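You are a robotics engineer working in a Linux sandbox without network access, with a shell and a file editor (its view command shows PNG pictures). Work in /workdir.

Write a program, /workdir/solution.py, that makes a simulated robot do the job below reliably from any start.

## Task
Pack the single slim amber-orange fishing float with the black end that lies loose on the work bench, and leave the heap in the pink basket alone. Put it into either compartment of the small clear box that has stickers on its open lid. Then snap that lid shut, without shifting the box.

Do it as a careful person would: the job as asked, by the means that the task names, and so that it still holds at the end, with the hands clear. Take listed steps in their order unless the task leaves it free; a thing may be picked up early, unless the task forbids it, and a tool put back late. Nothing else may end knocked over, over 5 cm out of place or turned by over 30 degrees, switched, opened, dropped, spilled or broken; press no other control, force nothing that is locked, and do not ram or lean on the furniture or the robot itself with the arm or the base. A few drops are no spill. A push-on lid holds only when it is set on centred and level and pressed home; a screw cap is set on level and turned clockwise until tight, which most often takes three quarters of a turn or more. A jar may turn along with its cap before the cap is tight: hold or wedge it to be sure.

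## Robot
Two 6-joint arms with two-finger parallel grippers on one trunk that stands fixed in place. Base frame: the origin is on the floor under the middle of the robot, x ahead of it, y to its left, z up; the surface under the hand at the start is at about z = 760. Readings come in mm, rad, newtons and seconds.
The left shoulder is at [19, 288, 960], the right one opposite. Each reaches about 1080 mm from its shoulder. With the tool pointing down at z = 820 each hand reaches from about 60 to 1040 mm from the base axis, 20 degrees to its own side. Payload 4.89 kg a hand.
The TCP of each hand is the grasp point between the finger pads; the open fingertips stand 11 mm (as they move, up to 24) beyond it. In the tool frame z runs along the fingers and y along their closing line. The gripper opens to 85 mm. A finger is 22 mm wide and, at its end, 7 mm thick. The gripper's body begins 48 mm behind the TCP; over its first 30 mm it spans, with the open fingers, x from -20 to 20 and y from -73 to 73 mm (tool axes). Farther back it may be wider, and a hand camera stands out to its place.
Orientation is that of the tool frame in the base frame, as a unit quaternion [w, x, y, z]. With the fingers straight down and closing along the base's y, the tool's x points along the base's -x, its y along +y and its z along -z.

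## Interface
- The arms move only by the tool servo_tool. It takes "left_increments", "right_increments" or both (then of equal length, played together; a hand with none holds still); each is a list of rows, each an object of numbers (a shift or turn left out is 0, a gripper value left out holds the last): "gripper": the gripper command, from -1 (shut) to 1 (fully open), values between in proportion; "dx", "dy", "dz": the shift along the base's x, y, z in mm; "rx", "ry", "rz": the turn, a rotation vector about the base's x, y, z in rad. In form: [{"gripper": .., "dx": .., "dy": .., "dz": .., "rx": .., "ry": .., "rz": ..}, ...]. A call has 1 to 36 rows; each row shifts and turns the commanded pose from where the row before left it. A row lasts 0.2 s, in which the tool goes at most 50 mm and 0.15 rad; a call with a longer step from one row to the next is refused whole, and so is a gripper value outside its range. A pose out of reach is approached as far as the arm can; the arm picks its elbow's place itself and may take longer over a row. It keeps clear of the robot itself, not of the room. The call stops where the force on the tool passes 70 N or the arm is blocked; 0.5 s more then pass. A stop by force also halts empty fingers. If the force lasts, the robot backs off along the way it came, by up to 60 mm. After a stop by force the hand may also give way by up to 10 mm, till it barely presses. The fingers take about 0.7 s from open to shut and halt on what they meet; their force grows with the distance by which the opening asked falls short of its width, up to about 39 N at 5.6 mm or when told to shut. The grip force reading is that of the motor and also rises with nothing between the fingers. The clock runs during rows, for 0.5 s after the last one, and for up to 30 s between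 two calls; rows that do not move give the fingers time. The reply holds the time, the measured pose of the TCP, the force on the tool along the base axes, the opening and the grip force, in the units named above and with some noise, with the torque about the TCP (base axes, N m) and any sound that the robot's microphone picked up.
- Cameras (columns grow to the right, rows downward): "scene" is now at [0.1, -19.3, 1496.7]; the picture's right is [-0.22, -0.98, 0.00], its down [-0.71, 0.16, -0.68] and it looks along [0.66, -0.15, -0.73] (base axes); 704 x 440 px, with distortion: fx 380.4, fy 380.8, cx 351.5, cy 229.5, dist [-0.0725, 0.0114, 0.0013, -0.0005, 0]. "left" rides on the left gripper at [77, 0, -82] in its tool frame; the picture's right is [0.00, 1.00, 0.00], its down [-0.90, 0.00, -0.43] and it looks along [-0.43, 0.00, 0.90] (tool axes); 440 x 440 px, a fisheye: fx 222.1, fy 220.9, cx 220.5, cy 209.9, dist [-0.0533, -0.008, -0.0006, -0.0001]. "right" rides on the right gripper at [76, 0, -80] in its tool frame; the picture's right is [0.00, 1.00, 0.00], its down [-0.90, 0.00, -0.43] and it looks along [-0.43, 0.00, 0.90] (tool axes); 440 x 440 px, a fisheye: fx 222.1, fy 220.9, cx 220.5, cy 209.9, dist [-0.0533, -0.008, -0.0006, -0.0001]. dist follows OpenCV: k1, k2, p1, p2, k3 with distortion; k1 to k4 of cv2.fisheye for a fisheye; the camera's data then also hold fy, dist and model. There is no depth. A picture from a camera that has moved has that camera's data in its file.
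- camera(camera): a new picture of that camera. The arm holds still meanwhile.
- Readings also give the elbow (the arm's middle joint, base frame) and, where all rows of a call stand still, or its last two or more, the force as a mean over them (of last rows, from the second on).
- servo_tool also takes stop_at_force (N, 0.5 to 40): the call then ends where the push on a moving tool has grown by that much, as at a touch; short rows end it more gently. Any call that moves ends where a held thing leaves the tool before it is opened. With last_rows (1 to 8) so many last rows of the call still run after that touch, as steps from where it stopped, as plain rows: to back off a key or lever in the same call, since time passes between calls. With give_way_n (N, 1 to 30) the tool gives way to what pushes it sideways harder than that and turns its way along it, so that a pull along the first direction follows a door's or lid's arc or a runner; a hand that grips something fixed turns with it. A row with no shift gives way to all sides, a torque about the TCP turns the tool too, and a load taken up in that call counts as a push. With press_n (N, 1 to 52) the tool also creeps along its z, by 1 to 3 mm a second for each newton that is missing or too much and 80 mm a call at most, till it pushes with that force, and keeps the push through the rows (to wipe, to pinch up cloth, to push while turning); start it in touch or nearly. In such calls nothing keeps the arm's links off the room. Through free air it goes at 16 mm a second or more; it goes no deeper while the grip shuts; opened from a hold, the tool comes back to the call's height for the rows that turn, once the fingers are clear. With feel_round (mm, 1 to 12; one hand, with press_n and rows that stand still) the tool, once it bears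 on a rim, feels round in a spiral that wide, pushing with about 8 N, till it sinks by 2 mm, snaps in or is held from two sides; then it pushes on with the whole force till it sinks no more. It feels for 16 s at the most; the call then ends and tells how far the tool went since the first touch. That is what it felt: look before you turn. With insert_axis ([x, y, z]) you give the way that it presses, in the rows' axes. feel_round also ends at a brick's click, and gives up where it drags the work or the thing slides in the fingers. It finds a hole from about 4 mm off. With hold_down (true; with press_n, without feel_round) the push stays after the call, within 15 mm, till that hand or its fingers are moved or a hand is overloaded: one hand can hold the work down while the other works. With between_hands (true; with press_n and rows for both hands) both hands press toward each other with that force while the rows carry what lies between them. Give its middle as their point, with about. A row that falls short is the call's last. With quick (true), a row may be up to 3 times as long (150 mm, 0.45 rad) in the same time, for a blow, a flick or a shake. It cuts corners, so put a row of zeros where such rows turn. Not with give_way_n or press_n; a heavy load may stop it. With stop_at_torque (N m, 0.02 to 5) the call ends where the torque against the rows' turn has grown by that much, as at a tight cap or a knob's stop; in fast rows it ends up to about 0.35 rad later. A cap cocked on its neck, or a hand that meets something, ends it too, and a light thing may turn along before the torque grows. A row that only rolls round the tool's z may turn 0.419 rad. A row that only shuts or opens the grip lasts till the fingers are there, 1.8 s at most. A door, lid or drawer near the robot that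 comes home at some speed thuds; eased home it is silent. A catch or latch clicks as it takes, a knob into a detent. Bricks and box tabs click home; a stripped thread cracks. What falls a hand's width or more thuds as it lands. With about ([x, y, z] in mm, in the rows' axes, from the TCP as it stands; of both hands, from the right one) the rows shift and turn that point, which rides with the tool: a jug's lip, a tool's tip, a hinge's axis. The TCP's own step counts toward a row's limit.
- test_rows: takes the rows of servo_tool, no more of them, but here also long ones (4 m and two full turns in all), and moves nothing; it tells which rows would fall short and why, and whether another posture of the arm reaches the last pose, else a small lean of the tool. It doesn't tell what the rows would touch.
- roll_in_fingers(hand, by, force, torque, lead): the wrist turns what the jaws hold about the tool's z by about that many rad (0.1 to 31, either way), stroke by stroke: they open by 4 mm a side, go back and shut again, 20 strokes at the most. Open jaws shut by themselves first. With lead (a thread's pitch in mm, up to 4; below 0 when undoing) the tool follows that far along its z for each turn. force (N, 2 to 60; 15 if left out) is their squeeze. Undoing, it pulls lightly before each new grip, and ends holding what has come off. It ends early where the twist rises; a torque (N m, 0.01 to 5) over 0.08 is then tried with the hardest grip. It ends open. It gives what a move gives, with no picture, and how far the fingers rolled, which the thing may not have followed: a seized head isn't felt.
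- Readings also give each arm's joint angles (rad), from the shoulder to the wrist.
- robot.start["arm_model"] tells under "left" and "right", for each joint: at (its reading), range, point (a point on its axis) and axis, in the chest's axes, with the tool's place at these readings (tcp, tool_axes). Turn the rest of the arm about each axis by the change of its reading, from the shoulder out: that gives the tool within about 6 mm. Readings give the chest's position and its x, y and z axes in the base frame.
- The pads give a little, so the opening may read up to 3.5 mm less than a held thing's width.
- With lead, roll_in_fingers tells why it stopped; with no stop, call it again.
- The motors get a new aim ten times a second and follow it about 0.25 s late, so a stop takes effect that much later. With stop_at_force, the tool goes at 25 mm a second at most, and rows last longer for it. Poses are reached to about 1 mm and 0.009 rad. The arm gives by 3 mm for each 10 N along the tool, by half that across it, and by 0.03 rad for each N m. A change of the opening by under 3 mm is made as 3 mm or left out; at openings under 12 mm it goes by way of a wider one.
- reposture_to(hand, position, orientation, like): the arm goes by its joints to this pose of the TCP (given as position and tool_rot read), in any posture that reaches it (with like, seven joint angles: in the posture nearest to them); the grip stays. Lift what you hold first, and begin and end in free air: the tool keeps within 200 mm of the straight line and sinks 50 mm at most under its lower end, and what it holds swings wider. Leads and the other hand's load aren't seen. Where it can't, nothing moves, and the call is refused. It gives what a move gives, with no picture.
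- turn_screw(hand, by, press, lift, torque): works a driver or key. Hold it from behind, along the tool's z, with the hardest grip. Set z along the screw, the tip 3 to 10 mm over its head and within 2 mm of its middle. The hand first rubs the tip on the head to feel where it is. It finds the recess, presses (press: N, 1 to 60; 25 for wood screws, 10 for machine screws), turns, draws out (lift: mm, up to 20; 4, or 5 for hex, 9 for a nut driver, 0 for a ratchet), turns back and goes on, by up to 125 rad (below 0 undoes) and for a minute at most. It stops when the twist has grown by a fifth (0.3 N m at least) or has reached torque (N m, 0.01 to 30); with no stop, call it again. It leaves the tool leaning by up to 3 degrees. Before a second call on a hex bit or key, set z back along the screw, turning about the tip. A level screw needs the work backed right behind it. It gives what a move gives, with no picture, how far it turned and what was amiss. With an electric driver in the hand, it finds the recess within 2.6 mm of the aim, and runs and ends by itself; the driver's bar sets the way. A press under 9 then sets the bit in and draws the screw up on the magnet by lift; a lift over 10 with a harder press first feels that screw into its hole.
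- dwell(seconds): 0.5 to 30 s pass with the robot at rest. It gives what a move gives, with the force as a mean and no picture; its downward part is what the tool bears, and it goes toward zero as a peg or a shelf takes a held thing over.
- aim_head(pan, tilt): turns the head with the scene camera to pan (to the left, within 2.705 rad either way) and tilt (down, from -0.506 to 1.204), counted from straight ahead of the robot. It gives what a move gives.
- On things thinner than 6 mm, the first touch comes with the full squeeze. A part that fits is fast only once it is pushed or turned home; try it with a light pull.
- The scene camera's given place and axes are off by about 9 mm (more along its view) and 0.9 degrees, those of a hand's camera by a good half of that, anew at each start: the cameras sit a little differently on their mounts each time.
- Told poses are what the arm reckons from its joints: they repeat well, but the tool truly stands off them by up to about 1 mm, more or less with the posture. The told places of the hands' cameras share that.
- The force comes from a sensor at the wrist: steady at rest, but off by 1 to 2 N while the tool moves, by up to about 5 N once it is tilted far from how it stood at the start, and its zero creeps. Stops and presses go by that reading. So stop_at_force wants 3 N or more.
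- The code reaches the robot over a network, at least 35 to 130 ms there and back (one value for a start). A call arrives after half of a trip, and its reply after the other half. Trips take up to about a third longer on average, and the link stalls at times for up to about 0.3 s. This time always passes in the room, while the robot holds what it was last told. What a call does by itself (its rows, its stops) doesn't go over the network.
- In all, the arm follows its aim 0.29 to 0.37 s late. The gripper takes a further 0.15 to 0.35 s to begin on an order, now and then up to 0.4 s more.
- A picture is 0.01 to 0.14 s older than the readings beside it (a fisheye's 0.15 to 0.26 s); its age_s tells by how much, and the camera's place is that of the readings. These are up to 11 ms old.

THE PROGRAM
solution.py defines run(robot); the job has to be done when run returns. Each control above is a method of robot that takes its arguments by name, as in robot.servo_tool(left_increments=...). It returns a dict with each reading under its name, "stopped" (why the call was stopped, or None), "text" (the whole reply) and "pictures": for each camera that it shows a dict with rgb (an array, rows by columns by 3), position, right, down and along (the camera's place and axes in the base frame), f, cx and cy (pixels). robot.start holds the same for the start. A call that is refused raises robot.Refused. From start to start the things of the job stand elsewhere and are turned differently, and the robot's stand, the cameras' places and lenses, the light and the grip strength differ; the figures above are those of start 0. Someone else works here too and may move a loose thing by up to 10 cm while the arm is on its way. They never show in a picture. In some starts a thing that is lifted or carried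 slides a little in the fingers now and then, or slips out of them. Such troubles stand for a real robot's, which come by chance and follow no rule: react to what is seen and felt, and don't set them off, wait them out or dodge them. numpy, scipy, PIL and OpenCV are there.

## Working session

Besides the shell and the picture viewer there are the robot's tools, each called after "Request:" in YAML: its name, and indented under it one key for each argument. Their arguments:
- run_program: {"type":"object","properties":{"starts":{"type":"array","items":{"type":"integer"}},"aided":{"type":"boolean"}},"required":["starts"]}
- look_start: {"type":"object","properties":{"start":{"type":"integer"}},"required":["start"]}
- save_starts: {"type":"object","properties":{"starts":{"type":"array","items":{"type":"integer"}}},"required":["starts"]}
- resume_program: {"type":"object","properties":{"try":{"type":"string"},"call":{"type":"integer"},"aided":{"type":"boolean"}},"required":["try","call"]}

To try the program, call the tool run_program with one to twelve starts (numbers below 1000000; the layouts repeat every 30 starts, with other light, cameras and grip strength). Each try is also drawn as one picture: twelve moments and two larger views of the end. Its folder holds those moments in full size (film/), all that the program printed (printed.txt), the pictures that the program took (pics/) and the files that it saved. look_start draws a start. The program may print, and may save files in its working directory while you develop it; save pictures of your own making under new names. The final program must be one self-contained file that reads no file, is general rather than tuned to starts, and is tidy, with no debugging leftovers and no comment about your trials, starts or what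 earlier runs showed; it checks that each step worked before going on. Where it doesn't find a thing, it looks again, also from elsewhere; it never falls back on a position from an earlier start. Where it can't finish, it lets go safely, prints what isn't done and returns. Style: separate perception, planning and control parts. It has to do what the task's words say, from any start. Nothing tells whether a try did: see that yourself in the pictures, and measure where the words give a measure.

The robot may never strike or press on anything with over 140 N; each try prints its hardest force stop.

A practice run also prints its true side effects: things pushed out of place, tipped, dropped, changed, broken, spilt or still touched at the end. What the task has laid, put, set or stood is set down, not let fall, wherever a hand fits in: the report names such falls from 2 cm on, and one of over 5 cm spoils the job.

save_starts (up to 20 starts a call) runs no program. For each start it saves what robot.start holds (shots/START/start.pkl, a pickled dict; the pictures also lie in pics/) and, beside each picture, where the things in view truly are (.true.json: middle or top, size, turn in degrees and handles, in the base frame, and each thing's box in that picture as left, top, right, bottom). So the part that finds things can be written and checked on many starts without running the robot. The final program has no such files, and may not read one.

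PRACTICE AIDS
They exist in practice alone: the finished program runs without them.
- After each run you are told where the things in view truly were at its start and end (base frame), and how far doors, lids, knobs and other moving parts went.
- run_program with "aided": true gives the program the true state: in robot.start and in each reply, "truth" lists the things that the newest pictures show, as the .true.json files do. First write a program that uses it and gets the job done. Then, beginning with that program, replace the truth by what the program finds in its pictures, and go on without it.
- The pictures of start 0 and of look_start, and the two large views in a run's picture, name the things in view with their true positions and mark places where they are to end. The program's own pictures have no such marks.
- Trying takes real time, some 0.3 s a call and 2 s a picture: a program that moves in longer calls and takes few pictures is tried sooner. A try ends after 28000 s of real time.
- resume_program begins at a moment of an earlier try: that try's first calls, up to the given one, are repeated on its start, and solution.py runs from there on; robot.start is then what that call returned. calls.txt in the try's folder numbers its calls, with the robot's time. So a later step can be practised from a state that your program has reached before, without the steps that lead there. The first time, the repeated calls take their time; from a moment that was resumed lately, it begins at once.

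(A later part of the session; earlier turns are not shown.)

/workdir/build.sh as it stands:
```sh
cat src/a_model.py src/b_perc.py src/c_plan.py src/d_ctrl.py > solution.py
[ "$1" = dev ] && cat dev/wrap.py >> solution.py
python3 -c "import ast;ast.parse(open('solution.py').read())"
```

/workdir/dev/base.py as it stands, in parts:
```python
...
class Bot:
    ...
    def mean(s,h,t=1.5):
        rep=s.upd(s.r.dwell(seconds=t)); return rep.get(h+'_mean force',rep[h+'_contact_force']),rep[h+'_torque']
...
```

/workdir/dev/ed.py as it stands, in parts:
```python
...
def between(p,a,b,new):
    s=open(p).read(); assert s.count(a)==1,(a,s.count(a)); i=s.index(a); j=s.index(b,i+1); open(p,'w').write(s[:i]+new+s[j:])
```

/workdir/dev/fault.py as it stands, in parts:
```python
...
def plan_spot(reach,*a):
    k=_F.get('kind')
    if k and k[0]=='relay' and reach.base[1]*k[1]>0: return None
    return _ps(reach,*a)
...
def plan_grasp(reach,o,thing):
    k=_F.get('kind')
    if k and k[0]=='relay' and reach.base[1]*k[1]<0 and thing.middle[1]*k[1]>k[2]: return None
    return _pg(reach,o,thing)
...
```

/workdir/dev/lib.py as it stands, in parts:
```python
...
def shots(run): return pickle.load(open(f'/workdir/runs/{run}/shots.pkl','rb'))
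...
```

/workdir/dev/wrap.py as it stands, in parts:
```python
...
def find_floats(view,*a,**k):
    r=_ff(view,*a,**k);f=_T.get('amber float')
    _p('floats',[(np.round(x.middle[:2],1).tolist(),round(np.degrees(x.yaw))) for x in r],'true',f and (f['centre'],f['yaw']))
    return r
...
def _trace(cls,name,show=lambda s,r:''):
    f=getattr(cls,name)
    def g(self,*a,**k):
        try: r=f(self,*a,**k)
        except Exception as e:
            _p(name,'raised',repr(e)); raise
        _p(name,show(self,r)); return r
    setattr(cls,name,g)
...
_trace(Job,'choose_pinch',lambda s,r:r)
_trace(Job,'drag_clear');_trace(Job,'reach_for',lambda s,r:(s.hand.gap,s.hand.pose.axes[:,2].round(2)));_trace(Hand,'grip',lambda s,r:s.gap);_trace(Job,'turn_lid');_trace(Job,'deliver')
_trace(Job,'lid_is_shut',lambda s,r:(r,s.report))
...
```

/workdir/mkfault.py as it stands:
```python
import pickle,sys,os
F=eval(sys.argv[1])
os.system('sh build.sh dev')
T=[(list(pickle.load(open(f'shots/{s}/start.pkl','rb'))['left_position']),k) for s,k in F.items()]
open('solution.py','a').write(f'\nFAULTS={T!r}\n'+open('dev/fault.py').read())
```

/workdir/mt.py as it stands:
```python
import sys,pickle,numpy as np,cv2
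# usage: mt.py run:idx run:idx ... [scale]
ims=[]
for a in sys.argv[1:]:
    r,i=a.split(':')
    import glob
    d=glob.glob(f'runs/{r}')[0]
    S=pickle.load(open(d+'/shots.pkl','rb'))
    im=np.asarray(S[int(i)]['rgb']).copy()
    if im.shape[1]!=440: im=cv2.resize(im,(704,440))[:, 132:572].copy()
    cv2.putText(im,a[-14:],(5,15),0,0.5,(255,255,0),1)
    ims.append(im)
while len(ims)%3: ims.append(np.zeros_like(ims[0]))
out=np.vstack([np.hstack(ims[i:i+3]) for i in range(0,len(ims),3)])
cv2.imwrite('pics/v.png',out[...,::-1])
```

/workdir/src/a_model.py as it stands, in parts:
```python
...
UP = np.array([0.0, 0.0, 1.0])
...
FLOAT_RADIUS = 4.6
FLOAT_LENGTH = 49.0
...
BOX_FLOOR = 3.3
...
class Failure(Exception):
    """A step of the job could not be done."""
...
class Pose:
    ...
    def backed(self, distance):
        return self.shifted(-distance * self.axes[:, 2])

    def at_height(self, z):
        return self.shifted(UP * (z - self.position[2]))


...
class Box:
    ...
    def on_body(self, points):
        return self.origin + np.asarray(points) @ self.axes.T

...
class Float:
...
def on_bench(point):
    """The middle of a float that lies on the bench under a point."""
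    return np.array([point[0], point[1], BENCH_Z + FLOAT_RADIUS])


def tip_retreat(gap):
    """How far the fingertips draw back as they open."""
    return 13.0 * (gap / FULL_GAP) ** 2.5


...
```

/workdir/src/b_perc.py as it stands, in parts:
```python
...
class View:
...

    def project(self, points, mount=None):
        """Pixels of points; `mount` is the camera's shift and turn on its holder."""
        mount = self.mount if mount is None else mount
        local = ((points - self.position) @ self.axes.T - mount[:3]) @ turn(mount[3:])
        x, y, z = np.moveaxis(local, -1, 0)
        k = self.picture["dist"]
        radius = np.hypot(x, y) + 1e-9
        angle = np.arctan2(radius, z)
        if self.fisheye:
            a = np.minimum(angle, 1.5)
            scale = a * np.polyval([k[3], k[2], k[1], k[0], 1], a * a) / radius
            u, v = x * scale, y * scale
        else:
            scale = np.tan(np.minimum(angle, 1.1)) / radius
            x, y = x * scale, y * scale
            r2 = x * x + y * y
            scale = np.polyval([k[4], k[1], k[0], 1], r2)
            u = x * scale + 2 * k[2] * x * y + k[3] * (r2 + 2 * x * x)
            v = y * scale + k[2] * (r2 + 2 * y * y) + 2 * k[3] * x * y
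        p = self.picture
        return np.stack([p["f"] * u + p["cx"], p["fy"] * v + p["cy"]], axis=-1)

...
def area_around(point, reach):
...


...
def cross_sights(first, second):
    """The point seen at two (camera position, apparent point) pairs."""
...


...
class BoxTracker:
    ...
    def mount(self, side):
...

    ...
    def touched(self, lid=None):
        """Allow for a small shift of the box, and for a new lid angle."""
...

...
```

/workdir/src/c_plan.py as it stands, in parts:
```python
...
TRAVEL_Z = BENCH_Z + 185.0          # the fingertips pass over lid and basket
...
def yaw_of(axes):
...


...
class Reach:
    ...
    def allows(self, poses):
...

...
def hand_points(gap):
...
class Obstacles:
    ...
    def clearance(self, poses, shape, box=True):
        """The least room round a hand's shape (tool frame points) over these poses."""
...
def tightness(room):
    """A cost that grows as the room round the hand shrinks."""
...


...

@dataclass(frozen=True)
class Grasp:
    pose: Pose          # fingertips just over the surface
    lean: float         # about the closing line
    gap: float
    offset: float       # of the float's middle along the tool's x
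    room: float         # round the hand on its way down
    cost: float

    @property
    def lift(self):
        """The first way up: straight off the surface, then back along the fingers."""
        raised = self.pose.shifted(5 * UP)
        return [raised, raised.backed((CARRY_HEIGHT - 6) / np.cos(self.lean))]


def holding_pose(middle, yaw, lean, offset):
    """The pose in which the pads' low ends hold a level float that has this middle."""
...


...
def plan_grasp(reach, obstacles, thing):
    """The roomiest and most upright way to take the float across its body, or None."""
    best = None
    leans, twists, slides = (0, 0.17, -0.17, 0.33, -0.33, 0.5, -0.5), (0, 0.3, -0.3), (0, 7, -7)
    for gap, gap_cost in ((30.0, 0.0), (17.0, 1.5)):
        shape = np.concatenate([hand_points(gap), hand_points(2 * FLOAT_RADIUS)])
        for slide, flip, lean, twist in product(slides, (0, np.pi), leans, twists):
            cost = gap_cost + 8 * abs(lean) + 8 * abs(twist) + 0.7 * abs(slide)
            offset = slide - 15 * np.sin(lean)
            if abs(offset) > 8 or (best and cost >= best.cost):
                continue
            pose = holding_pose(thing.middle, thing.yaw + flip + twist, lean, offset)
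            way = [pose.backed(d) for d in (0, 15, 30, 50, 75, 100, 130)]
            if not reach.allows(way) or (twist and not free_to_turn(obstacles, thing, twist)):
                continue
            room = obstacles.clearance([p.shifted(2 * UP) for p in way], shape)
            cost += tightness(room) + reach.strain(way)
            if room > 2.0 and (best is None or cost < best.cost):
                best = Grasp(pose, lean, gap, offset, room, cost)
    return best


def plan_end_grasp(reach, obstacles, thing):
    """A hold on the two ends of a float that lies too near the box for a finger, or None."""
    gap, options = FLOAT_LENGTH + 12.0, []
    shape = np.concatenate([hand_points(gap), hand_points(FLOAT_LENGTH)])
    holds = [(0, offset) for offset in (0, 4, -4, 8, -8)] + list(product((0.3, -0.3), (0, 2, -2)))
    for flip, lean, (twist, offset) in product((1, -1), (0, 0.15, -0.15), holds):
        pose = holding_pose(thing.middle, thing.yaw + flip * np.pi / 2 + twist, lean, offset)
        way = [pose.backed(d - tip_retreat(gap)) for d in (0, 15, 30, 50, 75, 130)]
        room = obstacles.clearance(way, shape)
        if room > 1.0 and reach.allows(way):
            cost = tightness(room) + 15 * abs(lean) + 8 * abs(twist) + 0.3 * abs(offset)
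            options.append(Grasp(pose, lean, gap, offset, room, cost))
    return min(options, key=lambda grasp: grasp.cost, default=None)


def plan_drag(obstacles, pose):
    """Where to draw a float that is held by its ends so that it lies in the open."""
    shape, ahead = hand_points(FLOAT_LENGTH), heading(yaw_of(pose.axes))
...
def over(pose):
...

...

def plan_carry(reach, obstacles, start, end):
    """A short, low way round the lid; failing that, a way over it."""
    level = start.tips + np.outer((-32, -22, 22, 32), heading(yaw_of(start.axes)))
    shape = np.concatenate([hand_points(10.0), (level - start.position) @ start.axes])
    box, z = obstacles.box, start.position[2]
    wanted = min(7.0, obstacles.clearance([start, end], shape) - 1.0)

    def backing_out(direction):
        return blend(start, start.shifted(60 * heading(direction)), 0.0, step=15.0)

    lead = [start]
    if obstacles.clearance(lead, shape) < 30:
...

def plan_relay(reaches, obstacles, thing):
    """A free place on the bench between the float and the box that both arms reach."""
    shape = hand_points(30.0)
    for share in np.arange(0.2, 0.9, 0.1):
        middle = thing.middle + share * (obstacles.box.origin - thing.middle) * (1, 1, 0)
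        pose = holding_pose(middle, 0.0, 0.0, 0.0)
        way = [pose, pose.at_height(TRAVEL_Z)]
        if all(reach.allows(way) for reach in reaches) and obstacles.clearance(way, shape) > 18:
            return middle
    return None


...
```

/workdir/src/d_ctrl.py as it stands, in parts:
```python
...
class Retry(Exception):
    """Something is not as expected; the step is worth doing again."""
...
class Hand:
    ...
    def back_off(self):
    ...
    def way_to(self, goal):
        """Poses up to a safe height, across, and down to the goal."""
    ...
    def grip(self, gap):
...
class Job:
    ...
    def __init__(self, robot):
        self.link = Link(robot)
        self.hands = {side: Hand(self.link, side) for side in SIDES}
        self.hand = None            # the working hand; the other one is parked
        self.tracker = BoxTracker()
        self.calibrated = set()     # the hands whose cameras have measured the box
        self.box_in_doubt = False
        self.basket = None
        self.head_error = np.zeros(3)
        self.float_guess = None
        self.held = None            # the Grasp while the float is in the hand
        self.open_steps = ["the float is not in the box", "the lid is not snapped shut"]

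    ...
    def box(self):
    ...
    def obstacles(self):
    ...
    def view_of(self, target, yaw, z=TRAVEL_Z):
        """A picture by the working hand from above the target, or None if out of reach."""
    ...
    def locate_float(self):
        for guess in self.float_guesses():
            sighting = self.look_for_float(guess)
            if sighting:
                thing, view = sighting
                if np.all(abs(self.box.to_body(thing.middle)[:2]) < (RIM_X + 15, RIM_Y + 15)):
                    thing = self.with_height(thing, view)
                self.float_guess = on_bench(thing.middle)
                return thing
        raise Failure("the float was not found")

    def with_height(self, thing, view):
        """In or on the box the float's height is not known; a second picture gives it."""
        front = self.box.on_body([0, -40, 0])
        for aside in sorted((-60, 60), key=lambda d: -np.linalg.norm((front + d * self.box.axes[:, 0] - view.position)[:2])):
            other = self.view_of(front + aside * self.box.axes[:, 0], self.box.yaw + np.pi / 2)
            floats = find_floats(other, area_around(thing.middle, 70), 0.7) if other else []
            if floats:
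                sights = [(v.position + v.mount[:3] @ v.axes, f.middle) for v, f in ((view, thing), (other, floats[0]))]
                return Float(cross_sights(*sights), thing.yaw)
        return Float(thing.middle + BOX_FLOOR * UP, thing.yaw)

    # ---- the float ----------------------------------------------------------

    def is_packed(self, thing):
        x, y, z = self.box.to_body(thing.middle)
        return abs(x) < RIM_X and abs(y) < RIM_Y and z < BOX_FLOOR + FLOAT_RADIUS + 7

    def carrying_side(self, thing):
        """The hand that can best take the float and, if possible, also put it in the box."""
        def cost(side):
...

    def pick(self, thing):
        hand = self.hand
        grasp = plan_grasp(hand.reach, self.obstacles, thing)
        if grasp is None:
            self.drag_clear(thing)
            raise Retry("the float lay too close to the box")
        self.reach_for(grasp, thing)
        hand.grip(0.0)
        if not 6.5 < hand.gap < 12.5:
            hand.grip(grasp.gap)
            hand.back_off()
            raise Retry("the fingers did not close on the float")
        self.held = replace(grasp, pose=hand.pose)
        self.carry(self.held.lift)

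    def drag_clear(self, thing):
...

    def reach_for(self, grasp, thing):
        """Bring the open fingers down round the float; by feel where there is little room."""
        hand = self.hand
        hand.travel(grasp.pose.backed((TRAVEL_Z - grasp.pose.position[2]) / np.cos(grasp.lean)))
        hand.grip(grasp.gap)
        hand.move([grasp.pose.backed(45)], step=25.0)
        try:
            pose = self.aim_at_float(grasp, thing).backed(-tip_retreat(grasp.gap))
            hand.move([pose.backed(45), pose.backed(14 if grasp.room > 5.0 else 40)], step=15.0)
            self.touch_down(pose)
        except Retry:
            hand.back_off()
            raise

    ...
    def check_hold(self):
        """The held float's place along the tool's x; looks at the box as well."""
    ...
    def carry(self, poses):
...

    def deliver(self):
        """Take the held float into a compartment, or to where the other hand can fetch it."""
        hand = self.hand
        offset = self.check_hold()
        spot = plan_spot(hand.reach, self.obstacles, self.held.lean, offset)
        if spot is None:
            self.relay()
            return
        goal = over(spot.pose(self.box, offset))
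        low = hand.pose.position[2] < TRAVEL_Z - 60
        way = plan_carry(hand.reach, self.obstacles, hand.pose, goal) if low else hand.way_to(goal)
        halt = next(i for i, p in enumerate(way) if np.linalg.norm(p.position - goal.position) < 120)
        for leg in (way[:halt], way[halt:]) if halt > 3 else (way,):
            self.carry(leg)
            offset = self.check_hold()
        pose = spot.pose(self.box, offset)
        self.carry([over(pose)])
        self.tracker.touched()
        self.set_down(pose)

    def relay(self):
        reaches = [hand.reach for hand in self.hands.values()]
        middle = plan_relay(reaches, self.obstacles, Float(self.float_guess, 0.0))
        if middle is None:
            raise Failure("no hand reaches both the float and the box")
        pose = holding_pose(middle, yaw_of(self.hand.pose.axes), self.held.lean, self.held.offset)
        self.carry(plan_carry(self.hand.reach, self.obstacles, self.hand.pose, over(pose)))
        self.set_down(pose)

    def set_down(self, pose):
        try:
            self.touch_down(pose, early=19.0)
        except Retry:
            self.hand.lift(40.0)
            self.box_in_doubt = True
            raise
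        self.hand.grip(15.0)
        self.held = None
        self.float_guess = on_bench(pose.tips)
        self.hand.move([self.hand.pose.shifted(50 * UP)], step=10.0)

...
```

Request:
run_program:
  starts: [3,0,4,7,8,9]
  aided: true

```text
start 3: the program ran to its end; ended at 188 s after 93 calls; force stops 0; side effects: none; picture: runs/014_start3/film.png
truly, at the start (base frame, mm): amber float middle [751.0, 59.0, 765.0], turned -127.0 degrees; labelled sorting box middle [648.0, -189.0, 775.0], turned 32.0 degrees; labelled sorting box lid middle [609.0, -127.0, 827.0], turned to 120.1 degrees (shut 0.0, open 182.0); mobile phone middle [786.0, -556.0, 764.0], turned -84.0 degrees
truly, at the end (base frame, mm): amber float middle [624.0, -208.0, 768.0], turned 121.0 degrees; labelled sorting box middle [648.0, -190.0, 775.0], turned 32.0 degrees; labelled sorting box lid middle [648.0, -190.0, 796.0], turned to -0.0 degrees (shut 0.0, open 182.0); small lime float middle [978.0, -132.0, 829.0], turned 64.0 degrees; white bottle cap middle [840.0, -450.0, 766.0], turned -90.0 degrees; pink basket middle [989.0, -111.0, 842.0], turned -86.0 degrees; wooden float middle [978.0, -102.0, 823.0], turned -85.0 degrees; large lime float middle [1001.0, -138.0, 819.0], turned -109.0 degrees; steel rod middle [938.0, -431.0, 762.0], turned -87.0 degrees; small lime float middle [992.0, -25.0, 821.0], turned -32.0 degrees; red and navy float middle [1022.0, -76.0, 819.0], turned 30.0 degrees; wooden float middle [1039.0, -132.0, 820.0], turned 117.0 degrees; frosted sorting box middle [1032.0, -299.0, 805.0], turned -89.0 degrees; pliers handle middle [932.0, -457.0, 765.0], turned to 0.0 degrees (shut 0.0, open 28.0); mobile phone middle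 [786.0, -556.0, 764.0], turned -84.0 degrees; red and navy float middle [1007.0, -47.0, 814.0], turned -169.0 degrees
truly, parts that move: labelled sorting box lid turns from 0 (shut) to 182 (open) degrees: 120.1 at the start, -0 to 120.4 on the way, -0 at the end; pliers handle turns from 0 (shut) to 28 (open) degrees: 0 at the start, 0 to 0 on the way, 0 at the end
Trying again: injected.
Trying again: the float slipped out of the fingers.
Done: the float is in the box and the lid is snapped shut.

start 0: the program ran to its end; ended at 200 s after 106 calls; force stops 0; side effects: none; picture: runs/014_start0/film.png
truly, at the start (base frame, mm): amber float middle [510.0, 32.0, 765.0], turned -125.0 degrees; labelled sorting box middle [686.0, -73.0, 775.0], turned -118.0 degrees; labelled sorting box lid middle [752.0, -107.0, 827.0], turned to 120.1 degrees (shut 0.0, open 182.0); white bottle cap middle [790.0, -400.0, 766.0], turned -90.0 degrees; lime barrel float middle [909.0, -108.0, 817.0], turned 79.0 degrees; small lime float middle [917.0, -128.0, 814.0], turned 98.0 degrees; mobile phone middle [736.0, -506.0, 764.0], turned -84.0 degrees; wooden float middle [936.0, -133.0, 818.0], turned 53.0 degrees; small lime float middle [928.0, -83.0, 829.0], turned 64.0 degrees; steel rod middle [888.0, -381.0, 762.0], turned -87.0 degrees; wooden float middle [918.0, -73.0, 822.0], turned 36.0 degrees; pliers handle middle [882.0, -407.0, 765.0], turned to 0.0 degrees (shut 0.0, open 28.0); small lime float middle [956.0, -125.0, 822.0], turned 55.0 degrees; flat-nosed pliers middle [882.0, -421.0, 764.0], turned -90.0 degrees; pink basket middle [939.0, -61.0, 842.0], turned -86.0 degrees; wooden float middle [928.0, -52.0, 823.0], turned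 -85.0 degrees
truly, at the end (base frame, mm): amber float middle [697.0, -44.0, 768.0], turned 152.0 degrees; labelled sorting box middle [687.0, -73.0, 775.0], turned -118.0 degrees; labelled sorting box lid middle [687.0, -73.0, 796.0], turned to -0.0 degrees (shut 0.0, open 182.0); orange float middle [860.0, -29.0, 814.0], turned 42.0 degrees; large lime float middle [862.0, -43.0, 810.0], turned 37.0 degrees; large lime float middle [868.0, -65.0, 819.0], turned -96.0 degrees; red and navy float middle [859.0, -14.0, 818.0], turned -162.0 degrees; large lime float middle [878.0, 1.0, 826.0], turned 3.0 degrees; orange float middle [886.0, -83.0, 822.0], turned 4.0 degrees; pink float middle [872.0, 7.0, 814.0], turned -20.0 degrees; orange float middle [869.0, -132.0, 815.0], turned -42.0 degrees; wooden float middle [881.0, -54.0, 814.0], turned 80.0 degrees; pink float middle [875.0, -97.0, 809.0], turned 170.0 degrees; orange float middle [881.0, -18.0, 808.0], turned -83.0 degrees; orange float middle [881.0, 20.0, 814.0], turned 24.0 degrees; orange float middle [874.0, 29.0, 807.0], turned 2.0 degrees
truly, parts that move: labelled sorting box lid turns from 0 (shut) to 182 (open) degrees: 120.1 at the start, -0 to 120.5 on the way, -0 at the end; pliers handle turns from 0 (shut) to 28 (open) degrees: 0 at the start, 0 to 0 on the way, 0 at the end
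Trying again: injected.
Trying again: the float slipped out of the fingers.
Trying again: the float lay too close to the box.
Done: the float is in the box and the lid is snapped shut.

start 4: the program ran to its end; ended at 73 s after 38 calls; force stops 0; side effects: none; picture: runs/014_start4/film.png
truly, at the start (base frame, mm): amber float middle [503.0, -45.0, 765.0], turned -51.0 degrees; labelled sorting box middle [556.0, 67.0, 775.0], turned 36.0 degrees; labelled sorting box lid middle [513.0, 127.0, 827.0], turned to 120.1 degrees (shut 0.0, open 182.0); maroon bead bag middle [1018.0, 462.0, 853.0], turned -93.0 degrees; knotted bead bag middle [1023.0, 398.0, 856.0], turned -93.0 degrees; small paper bag middle [1041.0, 465.0, 852.0]; line stop carton middle [1030.0, 441.0, 774.0], turned -93.0 degrees
truly, at the end (base frame, mm): amber float middle [500.0, 22.0, 765.0], turned 135.0 degrees; labelled sorting box middle [556.0, 67.0, 775.0], turned 36.0 degrees; labelled sorting box lid middle [513.0, 127.0, 827.0], turned to 120.1 degrees (shut 0.0, open 182.0); pink float middle [893.0, -8.0, 799.0], turned -93.0 degrees
truly, parts that move: labelled sorting box lid turns from 0 (shut) to 182 (open) degrees: 120.1 at the start, 120.1 to 120.1 on the way, 120.1 at the end
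Trying again: injected.
Trying again: the float slipped out of the fingers.
Not done: the float is not in the box and the lid is not snapped shut (there is no room to take the float).

start 7: the program ran to its end; ended at 158 s after 77 calls; force stops 0; side effects: none; picture: runs/014_start7/film.png
truly, at the start (base frame, mm): amber float middle [514.0, 92.0, 765.0], turned 136.0 degrees; labelled sorting box middle [746.0, -67.0, 775.0], turned 34.0 degrees; labelled sorting box lid middle [705.0, -6.0, 827.0], turned to 120.1 degrees (shut 0.0, open 182.0); white bottle cap middle [840.0, -400.0, 766.0], turned -90.0 degrees; mobile phone middle [786.0, -506.0, 764.0], turned -84.0 degrees
truly, at the end (base frame, mm): amber float middle [717.0, -85.0, 768.0], turned 122.0 degrees; labelled sorting box middle [742.0, -65.0, 775.0], turned 33.0 degrees; labelled sorting box lid middle [742.0, -64.0, 796.0], turned to -0.0 degrees (shut 0.0, open 182.0); wooden float middle [952.0, -37.0, 822.0], turned 54.0 degrees; lime barrel float middle [959.0, -109.0, 817.0], turned 79.0 degrees; red and navy float middle [958.0, -140.0, 810.0], turned -58.0 degrees; pink float middle [958.0, -95.0, 811.0], turned 177.0 degrees; small lime float middle [967.0, -128.0, 814.0], turned 98.0 degrees; pink basket middle [989.0, -61.0, 842.0], turned -86.0 degrees; wooden float middle [978.0, -52.0, 823.0], turned -85.0 degrees; wooden float middle [986.0, -133.0, 818.0], turned 53.0 degrees; orange float middle [986.0, -118.0, 813.0], turned 27.0 degrees; small lime float middle [1006.0, -125.0, 822.0], turned 55.0 degrees; orange float middle [994.0, -153.0, 800.0], turned 14.0 degrees; red and navy float middle [1012.0, -116.0, 814.0], turned -6.0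 degrees; lime barrel float middle [1031.0, -126.0, 823.0], turned -4.0 degrees
truly, parts that move: labelled sorting box lid turns from 0 (shut) to 182 (open) degrees: 120.1 at the start, -0 to 120.1 on the way, -0 at the end; pliers handle turns from 0 (shut) to 28 (open) degrees: 0 at the start, 0 to 0 on the way, 0 at the end; frosted sorting box lid turns from 0 (shut) to 182 (open) degrees: 158.2 at the start, 158.2 to 158.2 on the way, 158.2 at the end
Trying again: the right hand did not get to its place (fell short).
Done: the float is in the box and the lid is snapped shut.

start 8: the program ran to its end; ended at 202 s after 97 calls; force stops 0; side effects: none; picture: runs/014_start8/film.png
truly, at the start (base frame, mm): amber float middle [739.0, 202.0, 765.0], turned -44.0 degrees; labelled sorting box middle [596.0, -266.0, 775.0], turned 167.0 degrees; labelled sorting box lid middle [579.0, -338.0, 827.0], turned to 120.1 degrees (shut 0.0, open 182.0); mobile phone middle [686.0, -456.0, 764.0], turned -84.0 degrees; white bottle cap middle [740.0, -350.0, 766.0], turned -90.0 degrees; swivel box lid middle [816.0, -498.0, 800.0], turned to -0.0 degrees (shut 0.0, open 182.0); swivel bag middle [815.0, -454.0, 774.0], turned 5.0 degrees; swivel box middle [816.0, -498.0, 777.0], turned -87.0 degrees; red jar lid middle [700.0, -670.0, 767.0], turned -90.0 degrees; swivel bag middle [823.0, -542.0, 775.0], turned -2.0 degrees; flat-nosed pliers middle [832.0, -371.0, 764.0], turned -90.0 degrees; pliers handle middle [832.0, -357.0, 765.0], turned to 0.0 degrees (shut 0.0, open 28.0); steel rod middle [838.0, -331.0, 762.0], turned -87.0 degrees; small lime float middle [874.0, 72.0, 819.0], turned 79.0 degrees; pink float middle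 [869.0, 28.0, 819.0], turned -50.0 degrees; wooden float middle [867.0, 48.0, 818.0], turned 149.0 degrees
truly, at the end (base frame, mm): amber float middle [628.0, -267.0, 768.0], turned -104.0 degrees; labelled sorting box middle [597.0, -269.0, 775.0], turned 166.0 degrees; labelled sorting box lid middle [597.0, -269.0, 796.0], turned to -0.0 degrees (shut 0.0, open 182.0); white bottle cap middle [740.0, -350.0, 766.0], turned -90.0 degrees; small lime float middle [809.0, -100.0, 818.0], turned 130.0 degrees; wooden float middle [796.0, -74.0, 821.0], turned -79.0 degrees; lime barrel float middle [801.0, -79.0, 808.0], turned -81.0 degrees; orange float middle [816.0, -100.0, 804.0], turned 175.0 degrees; orange float middle [818.0, -81.0, 815.0], turned -41.0 degrees; orange float middle [809.0, -88.0, 801.0], turned -103.0 degrees; wooden float middle [833.0, -111.0, 810.0], turned 172.0 degrees; mobile phone middle [686.0, -456.0, 764.0], turned -84.0 degrees; orange float middle [835.0, -82.0, 810.0], turned -71.0 degrees; orange float middle [813.0, -51.0, 800.0], turned 61.0 degrees; orange float middle [848.0, -96.0, 804.0], turned -37.0 degrees; steel rod middle [838.0, -331.0, 762.0], turned -87.0 degrees
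truly, parts that move: labelled sorting box lid turns from 0 (shut) to 182 (open) degrees: 120.1 at the start, -0 to 120.1 on the way, -0 at the end; swivel box lid turns from 0 (shut) to 182 (open) degrees: -0 at the start, -0 to -0 on the way, -0 at the end; pliers handle turns from 0 (shut) to 28 (open) degrees: 0 at the start, 0 to 0 on the way, 0 at the end
Trying again: injected.
Trying again: the float slipped out of the fingers.
Done: the float is in the box and the lid is snapped shut.

start 9: the program ran to its end; ended at 211 s after 105 calls; force stops 0; side effects: none; picture: runs/014_start9/film.png
truly, at the start (base frame, mm): amber float middle [824.0, -16.0, 765.0], turned -156.0 degrees; labelled sorting box middle [543.0, 42.0, 775.0], turned 179.0 degrees; labelled sorting box lid middle [542.0, -31.0, 827.0], turned to 120.1 degrees (shut 0.0, open 182.0)
truly, at the end (base frame, mm): amber float middle [572.0, 46.0, 768.0], turned 89.0 degrees; labelled sorting box middle [542.0, 41.0, 775.0], turned 179.0 degrees; labelled sorting box lid middle [542.0, 41.0, 796.0], turned to -0.0 degrees (shut 0.0, open 182.0); wooden float middle [890.0, 16.0, 819.0], turned 90.0 degrees
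truly, parts that move: labelled sorting box lid turns from 0 (shut) to 182 (open) degrees: 120.1 at the start, -0 to 120.1 on the way, -0 at the end
Trying again: injected.
Trying again: the float slipped out of the fingers.
Trying again: the float lay too close to the box.
Done: the float is in the box and the lid is snapped shut.
```

```bash
cd /workdir && for s in 0 9 4; do echo == $s; sed -n '/INJECT/,/ pick (/p' runs/014_start$s/log.txt | sed 's/np.float64//g' | cut -c1-170 | head -34; done; echo == 7; sed -n '/ pick (/,/deliver $/p' runs/014_start7/log.txt | cut -c1-170; python3 mt.py 014_start0:10 014_start0:11 014_start0:12 014_start4:8 014_start4:9 014_start9:11
```

```text
== 0
  56.1 #8 INJECT drop
  56.1 #8 deliver raised Retry('injected')
  56.1 #9 held None
  57.1 #9 grip 0.0
  57.1 #9 deliver raised Retry('the float slipped out of the fingers')
  61.4 #9 grip 85.1
  61.4 #10 floats [([709.7, -6.4], 153)] true ([708.0, -7.0, 765.0], 153.0)
  63.7 #11 floats [([710.0, -7.0], 152)] true ([708.0, -7.0, 765.0], 153.0)
  63.7 #11 with_height [710.   -6.7 764.2]
  63.7 #11 use right
  71.3 #11 grip 61.1
  73.4 #12 box True [55.0, 55.0, 55.0, 1.8] [686.6, -72.9, 759.3, -117.6, 119.5] st 0.0 true ([686.0, -73.0, 775.0], -118.0, 0, 120.1)
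  73.4 #12 floats [([709.2, -7.2], 152)] true ([708.0, -7.0, 765.0], 153.0)
  81.4 #12 touch_down [7.130e+02 1.000e-01 7.555e+02]
  81.4 #12 reach_for (61.1, array([ 0.,  0., -1.]))
  83.8 #12 grip 49.3
  88.3 #12 grip 60.8
  90.5 #12 drag_clear 
  90.5 #12 pick raised Retry('the float lay too close to the box')
  93.9 #12 grip 84.8
  93.9 #13 floats [([731.9, 32.5], 153)] true ([730.0, 32.0, 765.0], 153.0)
  93.9 #13 use right
 100.2 #13 grip 30.1
 102.3 #14 box True [82.0, 82.0, 82.0, 0.5] [687.8, -72.6, 759.2, -117.7, 118.8] st 0.0 true ([686.0, -73.0, 775.0], -118.0, 0, 120.1)
 102.3 #14 floats [([732.1, 32.1], 152)] true ([730.0, 32.0, 765.0], 153.0)
 108.1 #14 touch_down [732.1  32.7 760.7]
 108.1 #14 reach_for (30.1, array([ 0.  , -0.01, -1.  ]))
 109.6 #14 grip 9.3
 111.3 #14 pick (0, 30.0, 0.0, 9.3)
== 9
  63.9 #8 INJECT drop
  63.9 #8 deliver raised Retry('injected')
  63.9 #9 held None
  65.1 #9 grip 0.0
  65.1 #9 deliver raised Retry('the float slipped out of the fingers')
  69.3 #9 grip 85.3
  69.3 #10 floats [([553.9, 101.3], -179)] true ([554.0, 102.0, 765.0], -179.0)
  69.3 #10 use left
  79.9 #10 grip 61.2
  82.1 #11 floats [([554.3, 101.1], 180)] true ([554.0, 102.0, 765.0], -179.0)
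  88.2 #11 touch_down [554.1 105.4 756. ]
  88.2 #11 reach_for (61.2, array([ 0.,  0., -1.]))
  90.6 #11 grip 49.3
  95.1 #11 grip 60.9
  97.3 #11 drag_clear 
  97.3 #11 pick raised Retry('the float lay too close to the box')
 100.9 #11 grip 84.7
 100.9 #12 floats [([553.3, 145.9], -179)] true ([553.0, 146.0, 765.0], -179.0)
 100.9 #12 use left
 106.8 #12 grip 29.9
 109.0 #13 box True [66.0, 69.0, 69.0, 1.6] [542.7, 40.5, 759.8, 179.0, 119.3] st 0.0 true ([543.0, 41.0, 775.0], 179.0, 0, 120.1)
 109.0 #13 floats [([555.0, 145.9], -180)] true ([553.0, 146.0, 765.0], -179.0)
 115.0 #13 touch_down [555.  145.5 760.9]
 115.0 #13 reach_for (29.6, array([ 0., -0., -1.]))
 116.6 #13 grip 9.3
 118.4 #13 pick (0, 30.0, 0.0, 9.3)
== 4
  59.8 #7 INJECT drop
  59.8 #7 deliver raised Retry('injected')
  59.8 #8 held 19.508680555555557
  59.8 #8 deliver raised Retry('the float slipped out of the fingers')
  63.9 #8 grip 84.7
  63.9 #9 floats [([500.1, 21.0], 135)] true ([500.0, 22.0, 765.0], 135.0)
  66.2 #10 floats [] true ([500.0, 22.0, 765.0], 135.0)
  68.2 #11 floats [([499.3, 21.5], 135)] true ([500.0, 22.0, 765.0], 135.0)
  68.2 #11 with_height [500.4  20.4 770.7]
  68.2 #11 use left
  68.2 #11 drag_clear raised Failure('there is no room to take the float')
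  68.2 #11 pick raised Failure('there is no room to take the float')
== 7
  51.1 #5 pick (0, 30.0, 0.0, 9.2)
  51.1 #6 held -0.8703956343792633
  55.3 #7 held -1.5878112712975099
  55.3 #7 box True [46.0, 46.0, 46.0, 2.8] [745.0, -67.4, 760.0, 34.1, 119.9] st 0.79 true ([746.0, -67.0, 775.0], 34.0, 0, 120.1)
  58.8 #8 held -1.6136690647482015
  58.8 #8 box True [67.0, 70.0, 70.0, 3.2] [745.1, -67.5, 760.0, 34.1, 119.9] st 0.0 true ([746.0, -67.0, 775.0], 34.0, 0, 120.1)
  62.8 #8 deliver raised Retry('the right hand did not get to its place (fell short)')
  62.8 #9 held -1.912958115183246
  62.8 #9 box True [59.0, 61.0, 61.0, 0.4] [745.5, -66.7, 759.9, 33.9, 119.7] st 0.0 true ([746.0, -67.0, 775.0], 34.0, 0, 120.1)
  66.7 #10 held -1.6435935198821796
  66.7 #10 box True [66.0, 70.0, 70.0, 2.7] [745.3, -67.0, 760.0, 34.0, 119.4] st 0.0 true ([746.0, -67.0, 775.0], 34.0, 0, 120.1)
  74.0 #10 touch_down [721.8 -87.3 764.3]
  75.1 #10 grip 14.8
  77.3 #10 deliver 
```

View /workdir/pics/v.png

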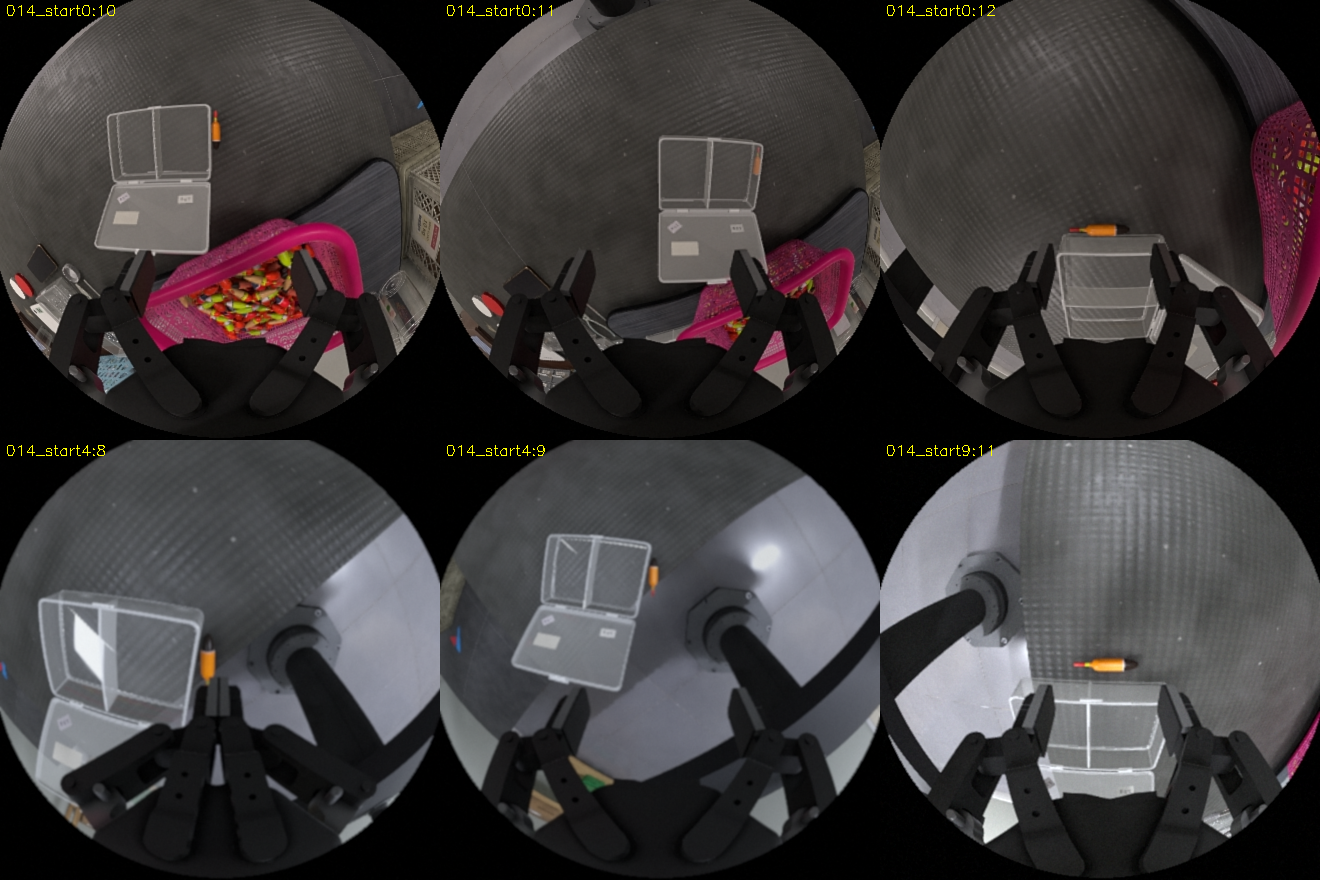

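```bash
cd /workdir && python3 - <<'E'
from dev.ed import *
sub(C,'''    gap: float
    offset: float ''','''    gap: float
    width: float        # of the float between the pads
    offset: float ''')
sub(C,'''    @property
    def lift(self):''','''    @property
    def by_ends(self):
        return self.width > FLOAT_LENGTH / 2

    @property
    def lift(self):''')
sub(C,'Grasp(pose, lean, gap, offset, room, cost)\n','Grasp(pose, lean, gap, 2 * FLOAT_RADIUS, offset, room, cost)\n')
between(C,'def plan_end_grasp(','@dataclass(frozen=True)\nclass Spot','''def plan_end_grasp(reach, obstacles, thing):
    """A hold on the two ends of a float that lies too near the box for a finger, or None."""
    gap, options = FLOAT_LENGTH + 12.0, []
    shape = np.concatenate([hand_points(gap), hand_points(FLOAT_LENGTH)])
    twists = (0, 0.1, -0.1, 0.2, -0.2, 0.3, -0.3)
    for flip, lean, twist, side in product((1, -1), (0, 0.15, -0.15), twists, (0, 1, -1)):
        offset = side * (8.5 - FLOAT_LENGTH / 2 * abs(twist))       # both ends stay on the pads
        pose = holding_pose(thing.middle, thing.yaw + flip * np.pi / 2 + twist, lean, offset)
        way = [pose.backed(d - tip_retreat(gap)) for d in (0, 15, 30, 50, 75, 130)]
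        room = obstacles.clearance(way, shape)
        if room > 1.0 and reach.allows(way):
            cost = tightness(room) + 15 * abs(lean) + 8 * abs(twist) + 0.3 * abs(offset)
            options.append(Grasp(pose, lean, gap, FLOAT_LENGTH, offset, room, cost))
    return min(options, key=lambda grasp: grasp.cost, default=None)


''')
between(C,'def plan_relay(','@dataclass(frozen=True)\nclass Pinch','''def plan_free_place(reaches, obstacles, held, landmark):
    """The pose that lays the held float in the open where these arms reach, or None.

    Only places between the box and the landmark or the basket are sure to be on the bench.
    """
    shape, origin = hand_points(held.width + 20.0), obstacles.box.origin
    marks = [landmark] + ([] if obstacles.basket is None else [obstacles.basket.mean(axis=0)])
    for mark, share in product(marks, np.linspace(0.1, 1.0, 10)):
        middle = on_bench(origin + share * (on_bench(mark) - origin))
        pose = holding_pose(middle, yaw_of(held.pose.axes), held.lean, held.offset)
        way = [pose.backed(-tip_retreat(held.width)), pose.at_height(TRAVEL_Z)]
        in_reach = all(reach.allows(way[:1]) and reach.allows(way[1:]) for reach in reaches)
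        if in_reach and obstacles.clearance(way, shape) > 18:
            return way[0]
    return None


''')
sub(C,'def plan_carry(reach, obstacles, start, end):','def plan_carry(reach, obstacles, start, end, gap):')
sub(C,'np.concatenate([hand_points(10.0), (level','np.concatenate([hand_points(gap), (level')
between(D,'    def pick(self, thing):','    def reach_for(','''    def pick(self, thing):
        hand = self.hand
        grasp = plan_grasp(hand.reach, self.obstacles, thing) or plan_end_grasp(hand.reach, self.obstacles, thing)
        if grasp is None:
            raise Retry("there is no room to take the float")
        self.reach_for(grasp, thing)
        hand.grip(0.0)
        if abs(hand.gap - grasp.width) > 3.2:
            hand.grip(grasp.gap)
            hand.back_off()
            raise Retry("the fingers did not close on the float")
        self.held = replace(grasp, pose=hand.pose)
        self.carry(self.held.lift)

''')
between(D,'    def deliver(self):','    def set_down(','''    def deliver(self):
        """Take the held float into a compartment, or to where it can be taken better."""
        hand = self.hand
        offset = self.check_hold()
        spot = None if self.held.by_ends else plan_spot(hand.reach, self.obstacles, self.held.lean, offset)
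        if spot is None:
            self.lay_aside([hand] if self.held.by_ends else self.hands.values())
            return
        goal = over(spot.pose(self.box, offset))
        way = self.carrying_way(goal)
        halt = next(i for i, p in enumerate(way) if np.linalg.norm(p.position - goal.position) < 120)
        for leg in (way[:halt], way[halt:]) if halt > 3 else (way,):
            self.carry(leg)
            offset = self.check_hold()
        pose = spot.pose(self.box, offset)
        self.carry([over(pose)])
        self.tracker.touched()
        self.set_down(pose)

    def carrying_way(self, goal):
        hand = self.hand
        if hand.pose.position[2] > TRAVEL_Z - 60:
            return hand.way_to(goal)
        return plan_carry(hand.reach, self.obstacles, hand.pose, goal, self.held.width + 1.0)

    def lay_aside(self, hands):
        """Lay the held float in the open, within the reach of these hands."""
        pose = plan_free_place([hand.reach for hand in hands], self.obstacles, self.held, self.first_place)
        if pose is None:
            raise Failure("there is no free place in reach to take the float anew")
        self.carry(self.carrying_way(over(pose)))
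        self.set_down(pose)

''')
sub(D,'''        self.hand.grip(15.0)
        self.held = None''','''        self.hand.grip(self.held.width + 6.0)
        self.held = None''')
sub(D,'''            hand.grip(15.0)
        hand.lift(''','''            hand.grip(self.held.width + 6.0)
        hand.lift(''')
sub(D,'''        self.float_guess = None
''','''        self.float_guess = None
        self.first_place = None     # where the float was first seen from close by
''')
sub(D,'''                self.float_guess = on_bench(thing.middle)
                return thing''','''                self.float_guess = on_bench(thing.middle)
                if self.first_place is None:
                    self.first_place = self.float_guess
                return thing''')
between(D,'    def with_height(','    # ---- the float -----','''    def with_height(self, thing, view):
        """In or on the box the float's height is not known; a second picture gives it."""
        targets = self.box.on_body([(-60, -40, 0), (60, -40, 0), (0, -100, 0), (0, 30, 0)])
        for target in sorted(targets[:2], key=lambda t: -np.linalg.norm(t - view.position)) + list(targets[2:]):
            other = self.view_of(target, self.box.yaw + np.pi / 2)
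            if other is None or np.linalg.norm(other.position - view.position) < 50:
                continue
            floats = find_floats(other, area_around(thing.middle, 70), 0.7)
            if floats:
                return Float(cross_sights((view.centre, thing.middle), (other.centre, floats[0].middle)), thing.yaw)
        return Float(thing.middle + BOX_FLOOR * UP, thing.yaw)

''')
sub(B,'''    def project(self, points, mount=None):''','''    @property
    def centre(self):
        """Where the camera truly stands, as far as its mount is known."""
        return self.position + self.mount[:3] @ self.axes

    def project(self, points, mount=None):''')
sub(W,"_trace(Job,'drag_clear')","_trace(Job,'lay_aside')")
E
python3 - <<'E'
from dev.lib import *
# baselines of with_height in earlier runs
import re
for d in sorted(glob.glob('runs/01[134]_*')):
    S=None
    for l in open(d+'/log.txt'):
        if 'with_height' in l:
            S=S or shots(d[5:]);i=int(re.search(r'#(\d+)',l)[1])
            print(round(np.linalg.norm(np.array(S[i]['position'])-S[i-1]['position'])),l.split()[-1].strip(']'),end=' | ')
E
python3 mkfault.py "{3:('drop',75,-10,0),0:('drop',76,0,0),4:('drop',81,-5,0.2),7:('relay',-1,-999),8:('relay',1,150),9:('drop',25,-58,1.57),12:('drop',78,-10,-0.2)}"; sed -n '/_ps=plan_spot/,/_cl=/p' dev/fault.py
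```

```text
96 768.2 | 98 768.7 | 98  | 98 767.2 | 98 768.6 | 98  | 90 768.6 | 101 761.6 | 98 768.7 | 97 768.4 | 98 769.6 | 97 769.5 | 99 767.8 | 98 769.4 | 98 767.8 | 97 768.2 | 114 766.1 | 87 767.9 | 98 768.3 | 142 764.2 | 96 768.5 | 98 768.6 | 121 770.7 | 97  | 129 767.1 | 100 767.9 | _ps=plan_spot
def plan_spot(reach,*a):
    k=_F.get('kind')
    if k and k[0]=='relay' and reach.base[1]*k[1]>0: return None
    return _ps(reach,*a)
_pg=plan_grasp
def plan_grasp(reach,o,thing):
    k=_F.get('kind')
    if k and k[0]=='relay' and reach.base[1]*k[1]<0 and thing.middle[1]*k[1]>k[2]: return None
    return _pg(reach,o,thing)
_cl=Job.close_lid
```

```bash
cd /workdir && python3 mkfault.py "{3:('drop',75,-10,0),0:('drop',76,0,0),4:('drop',81,-5,0.2),8:('relay',1,150),9:('drop',25,-58,1.57),12:('drop',78,-10,-0.2)}"
```

```text
(no output)
```

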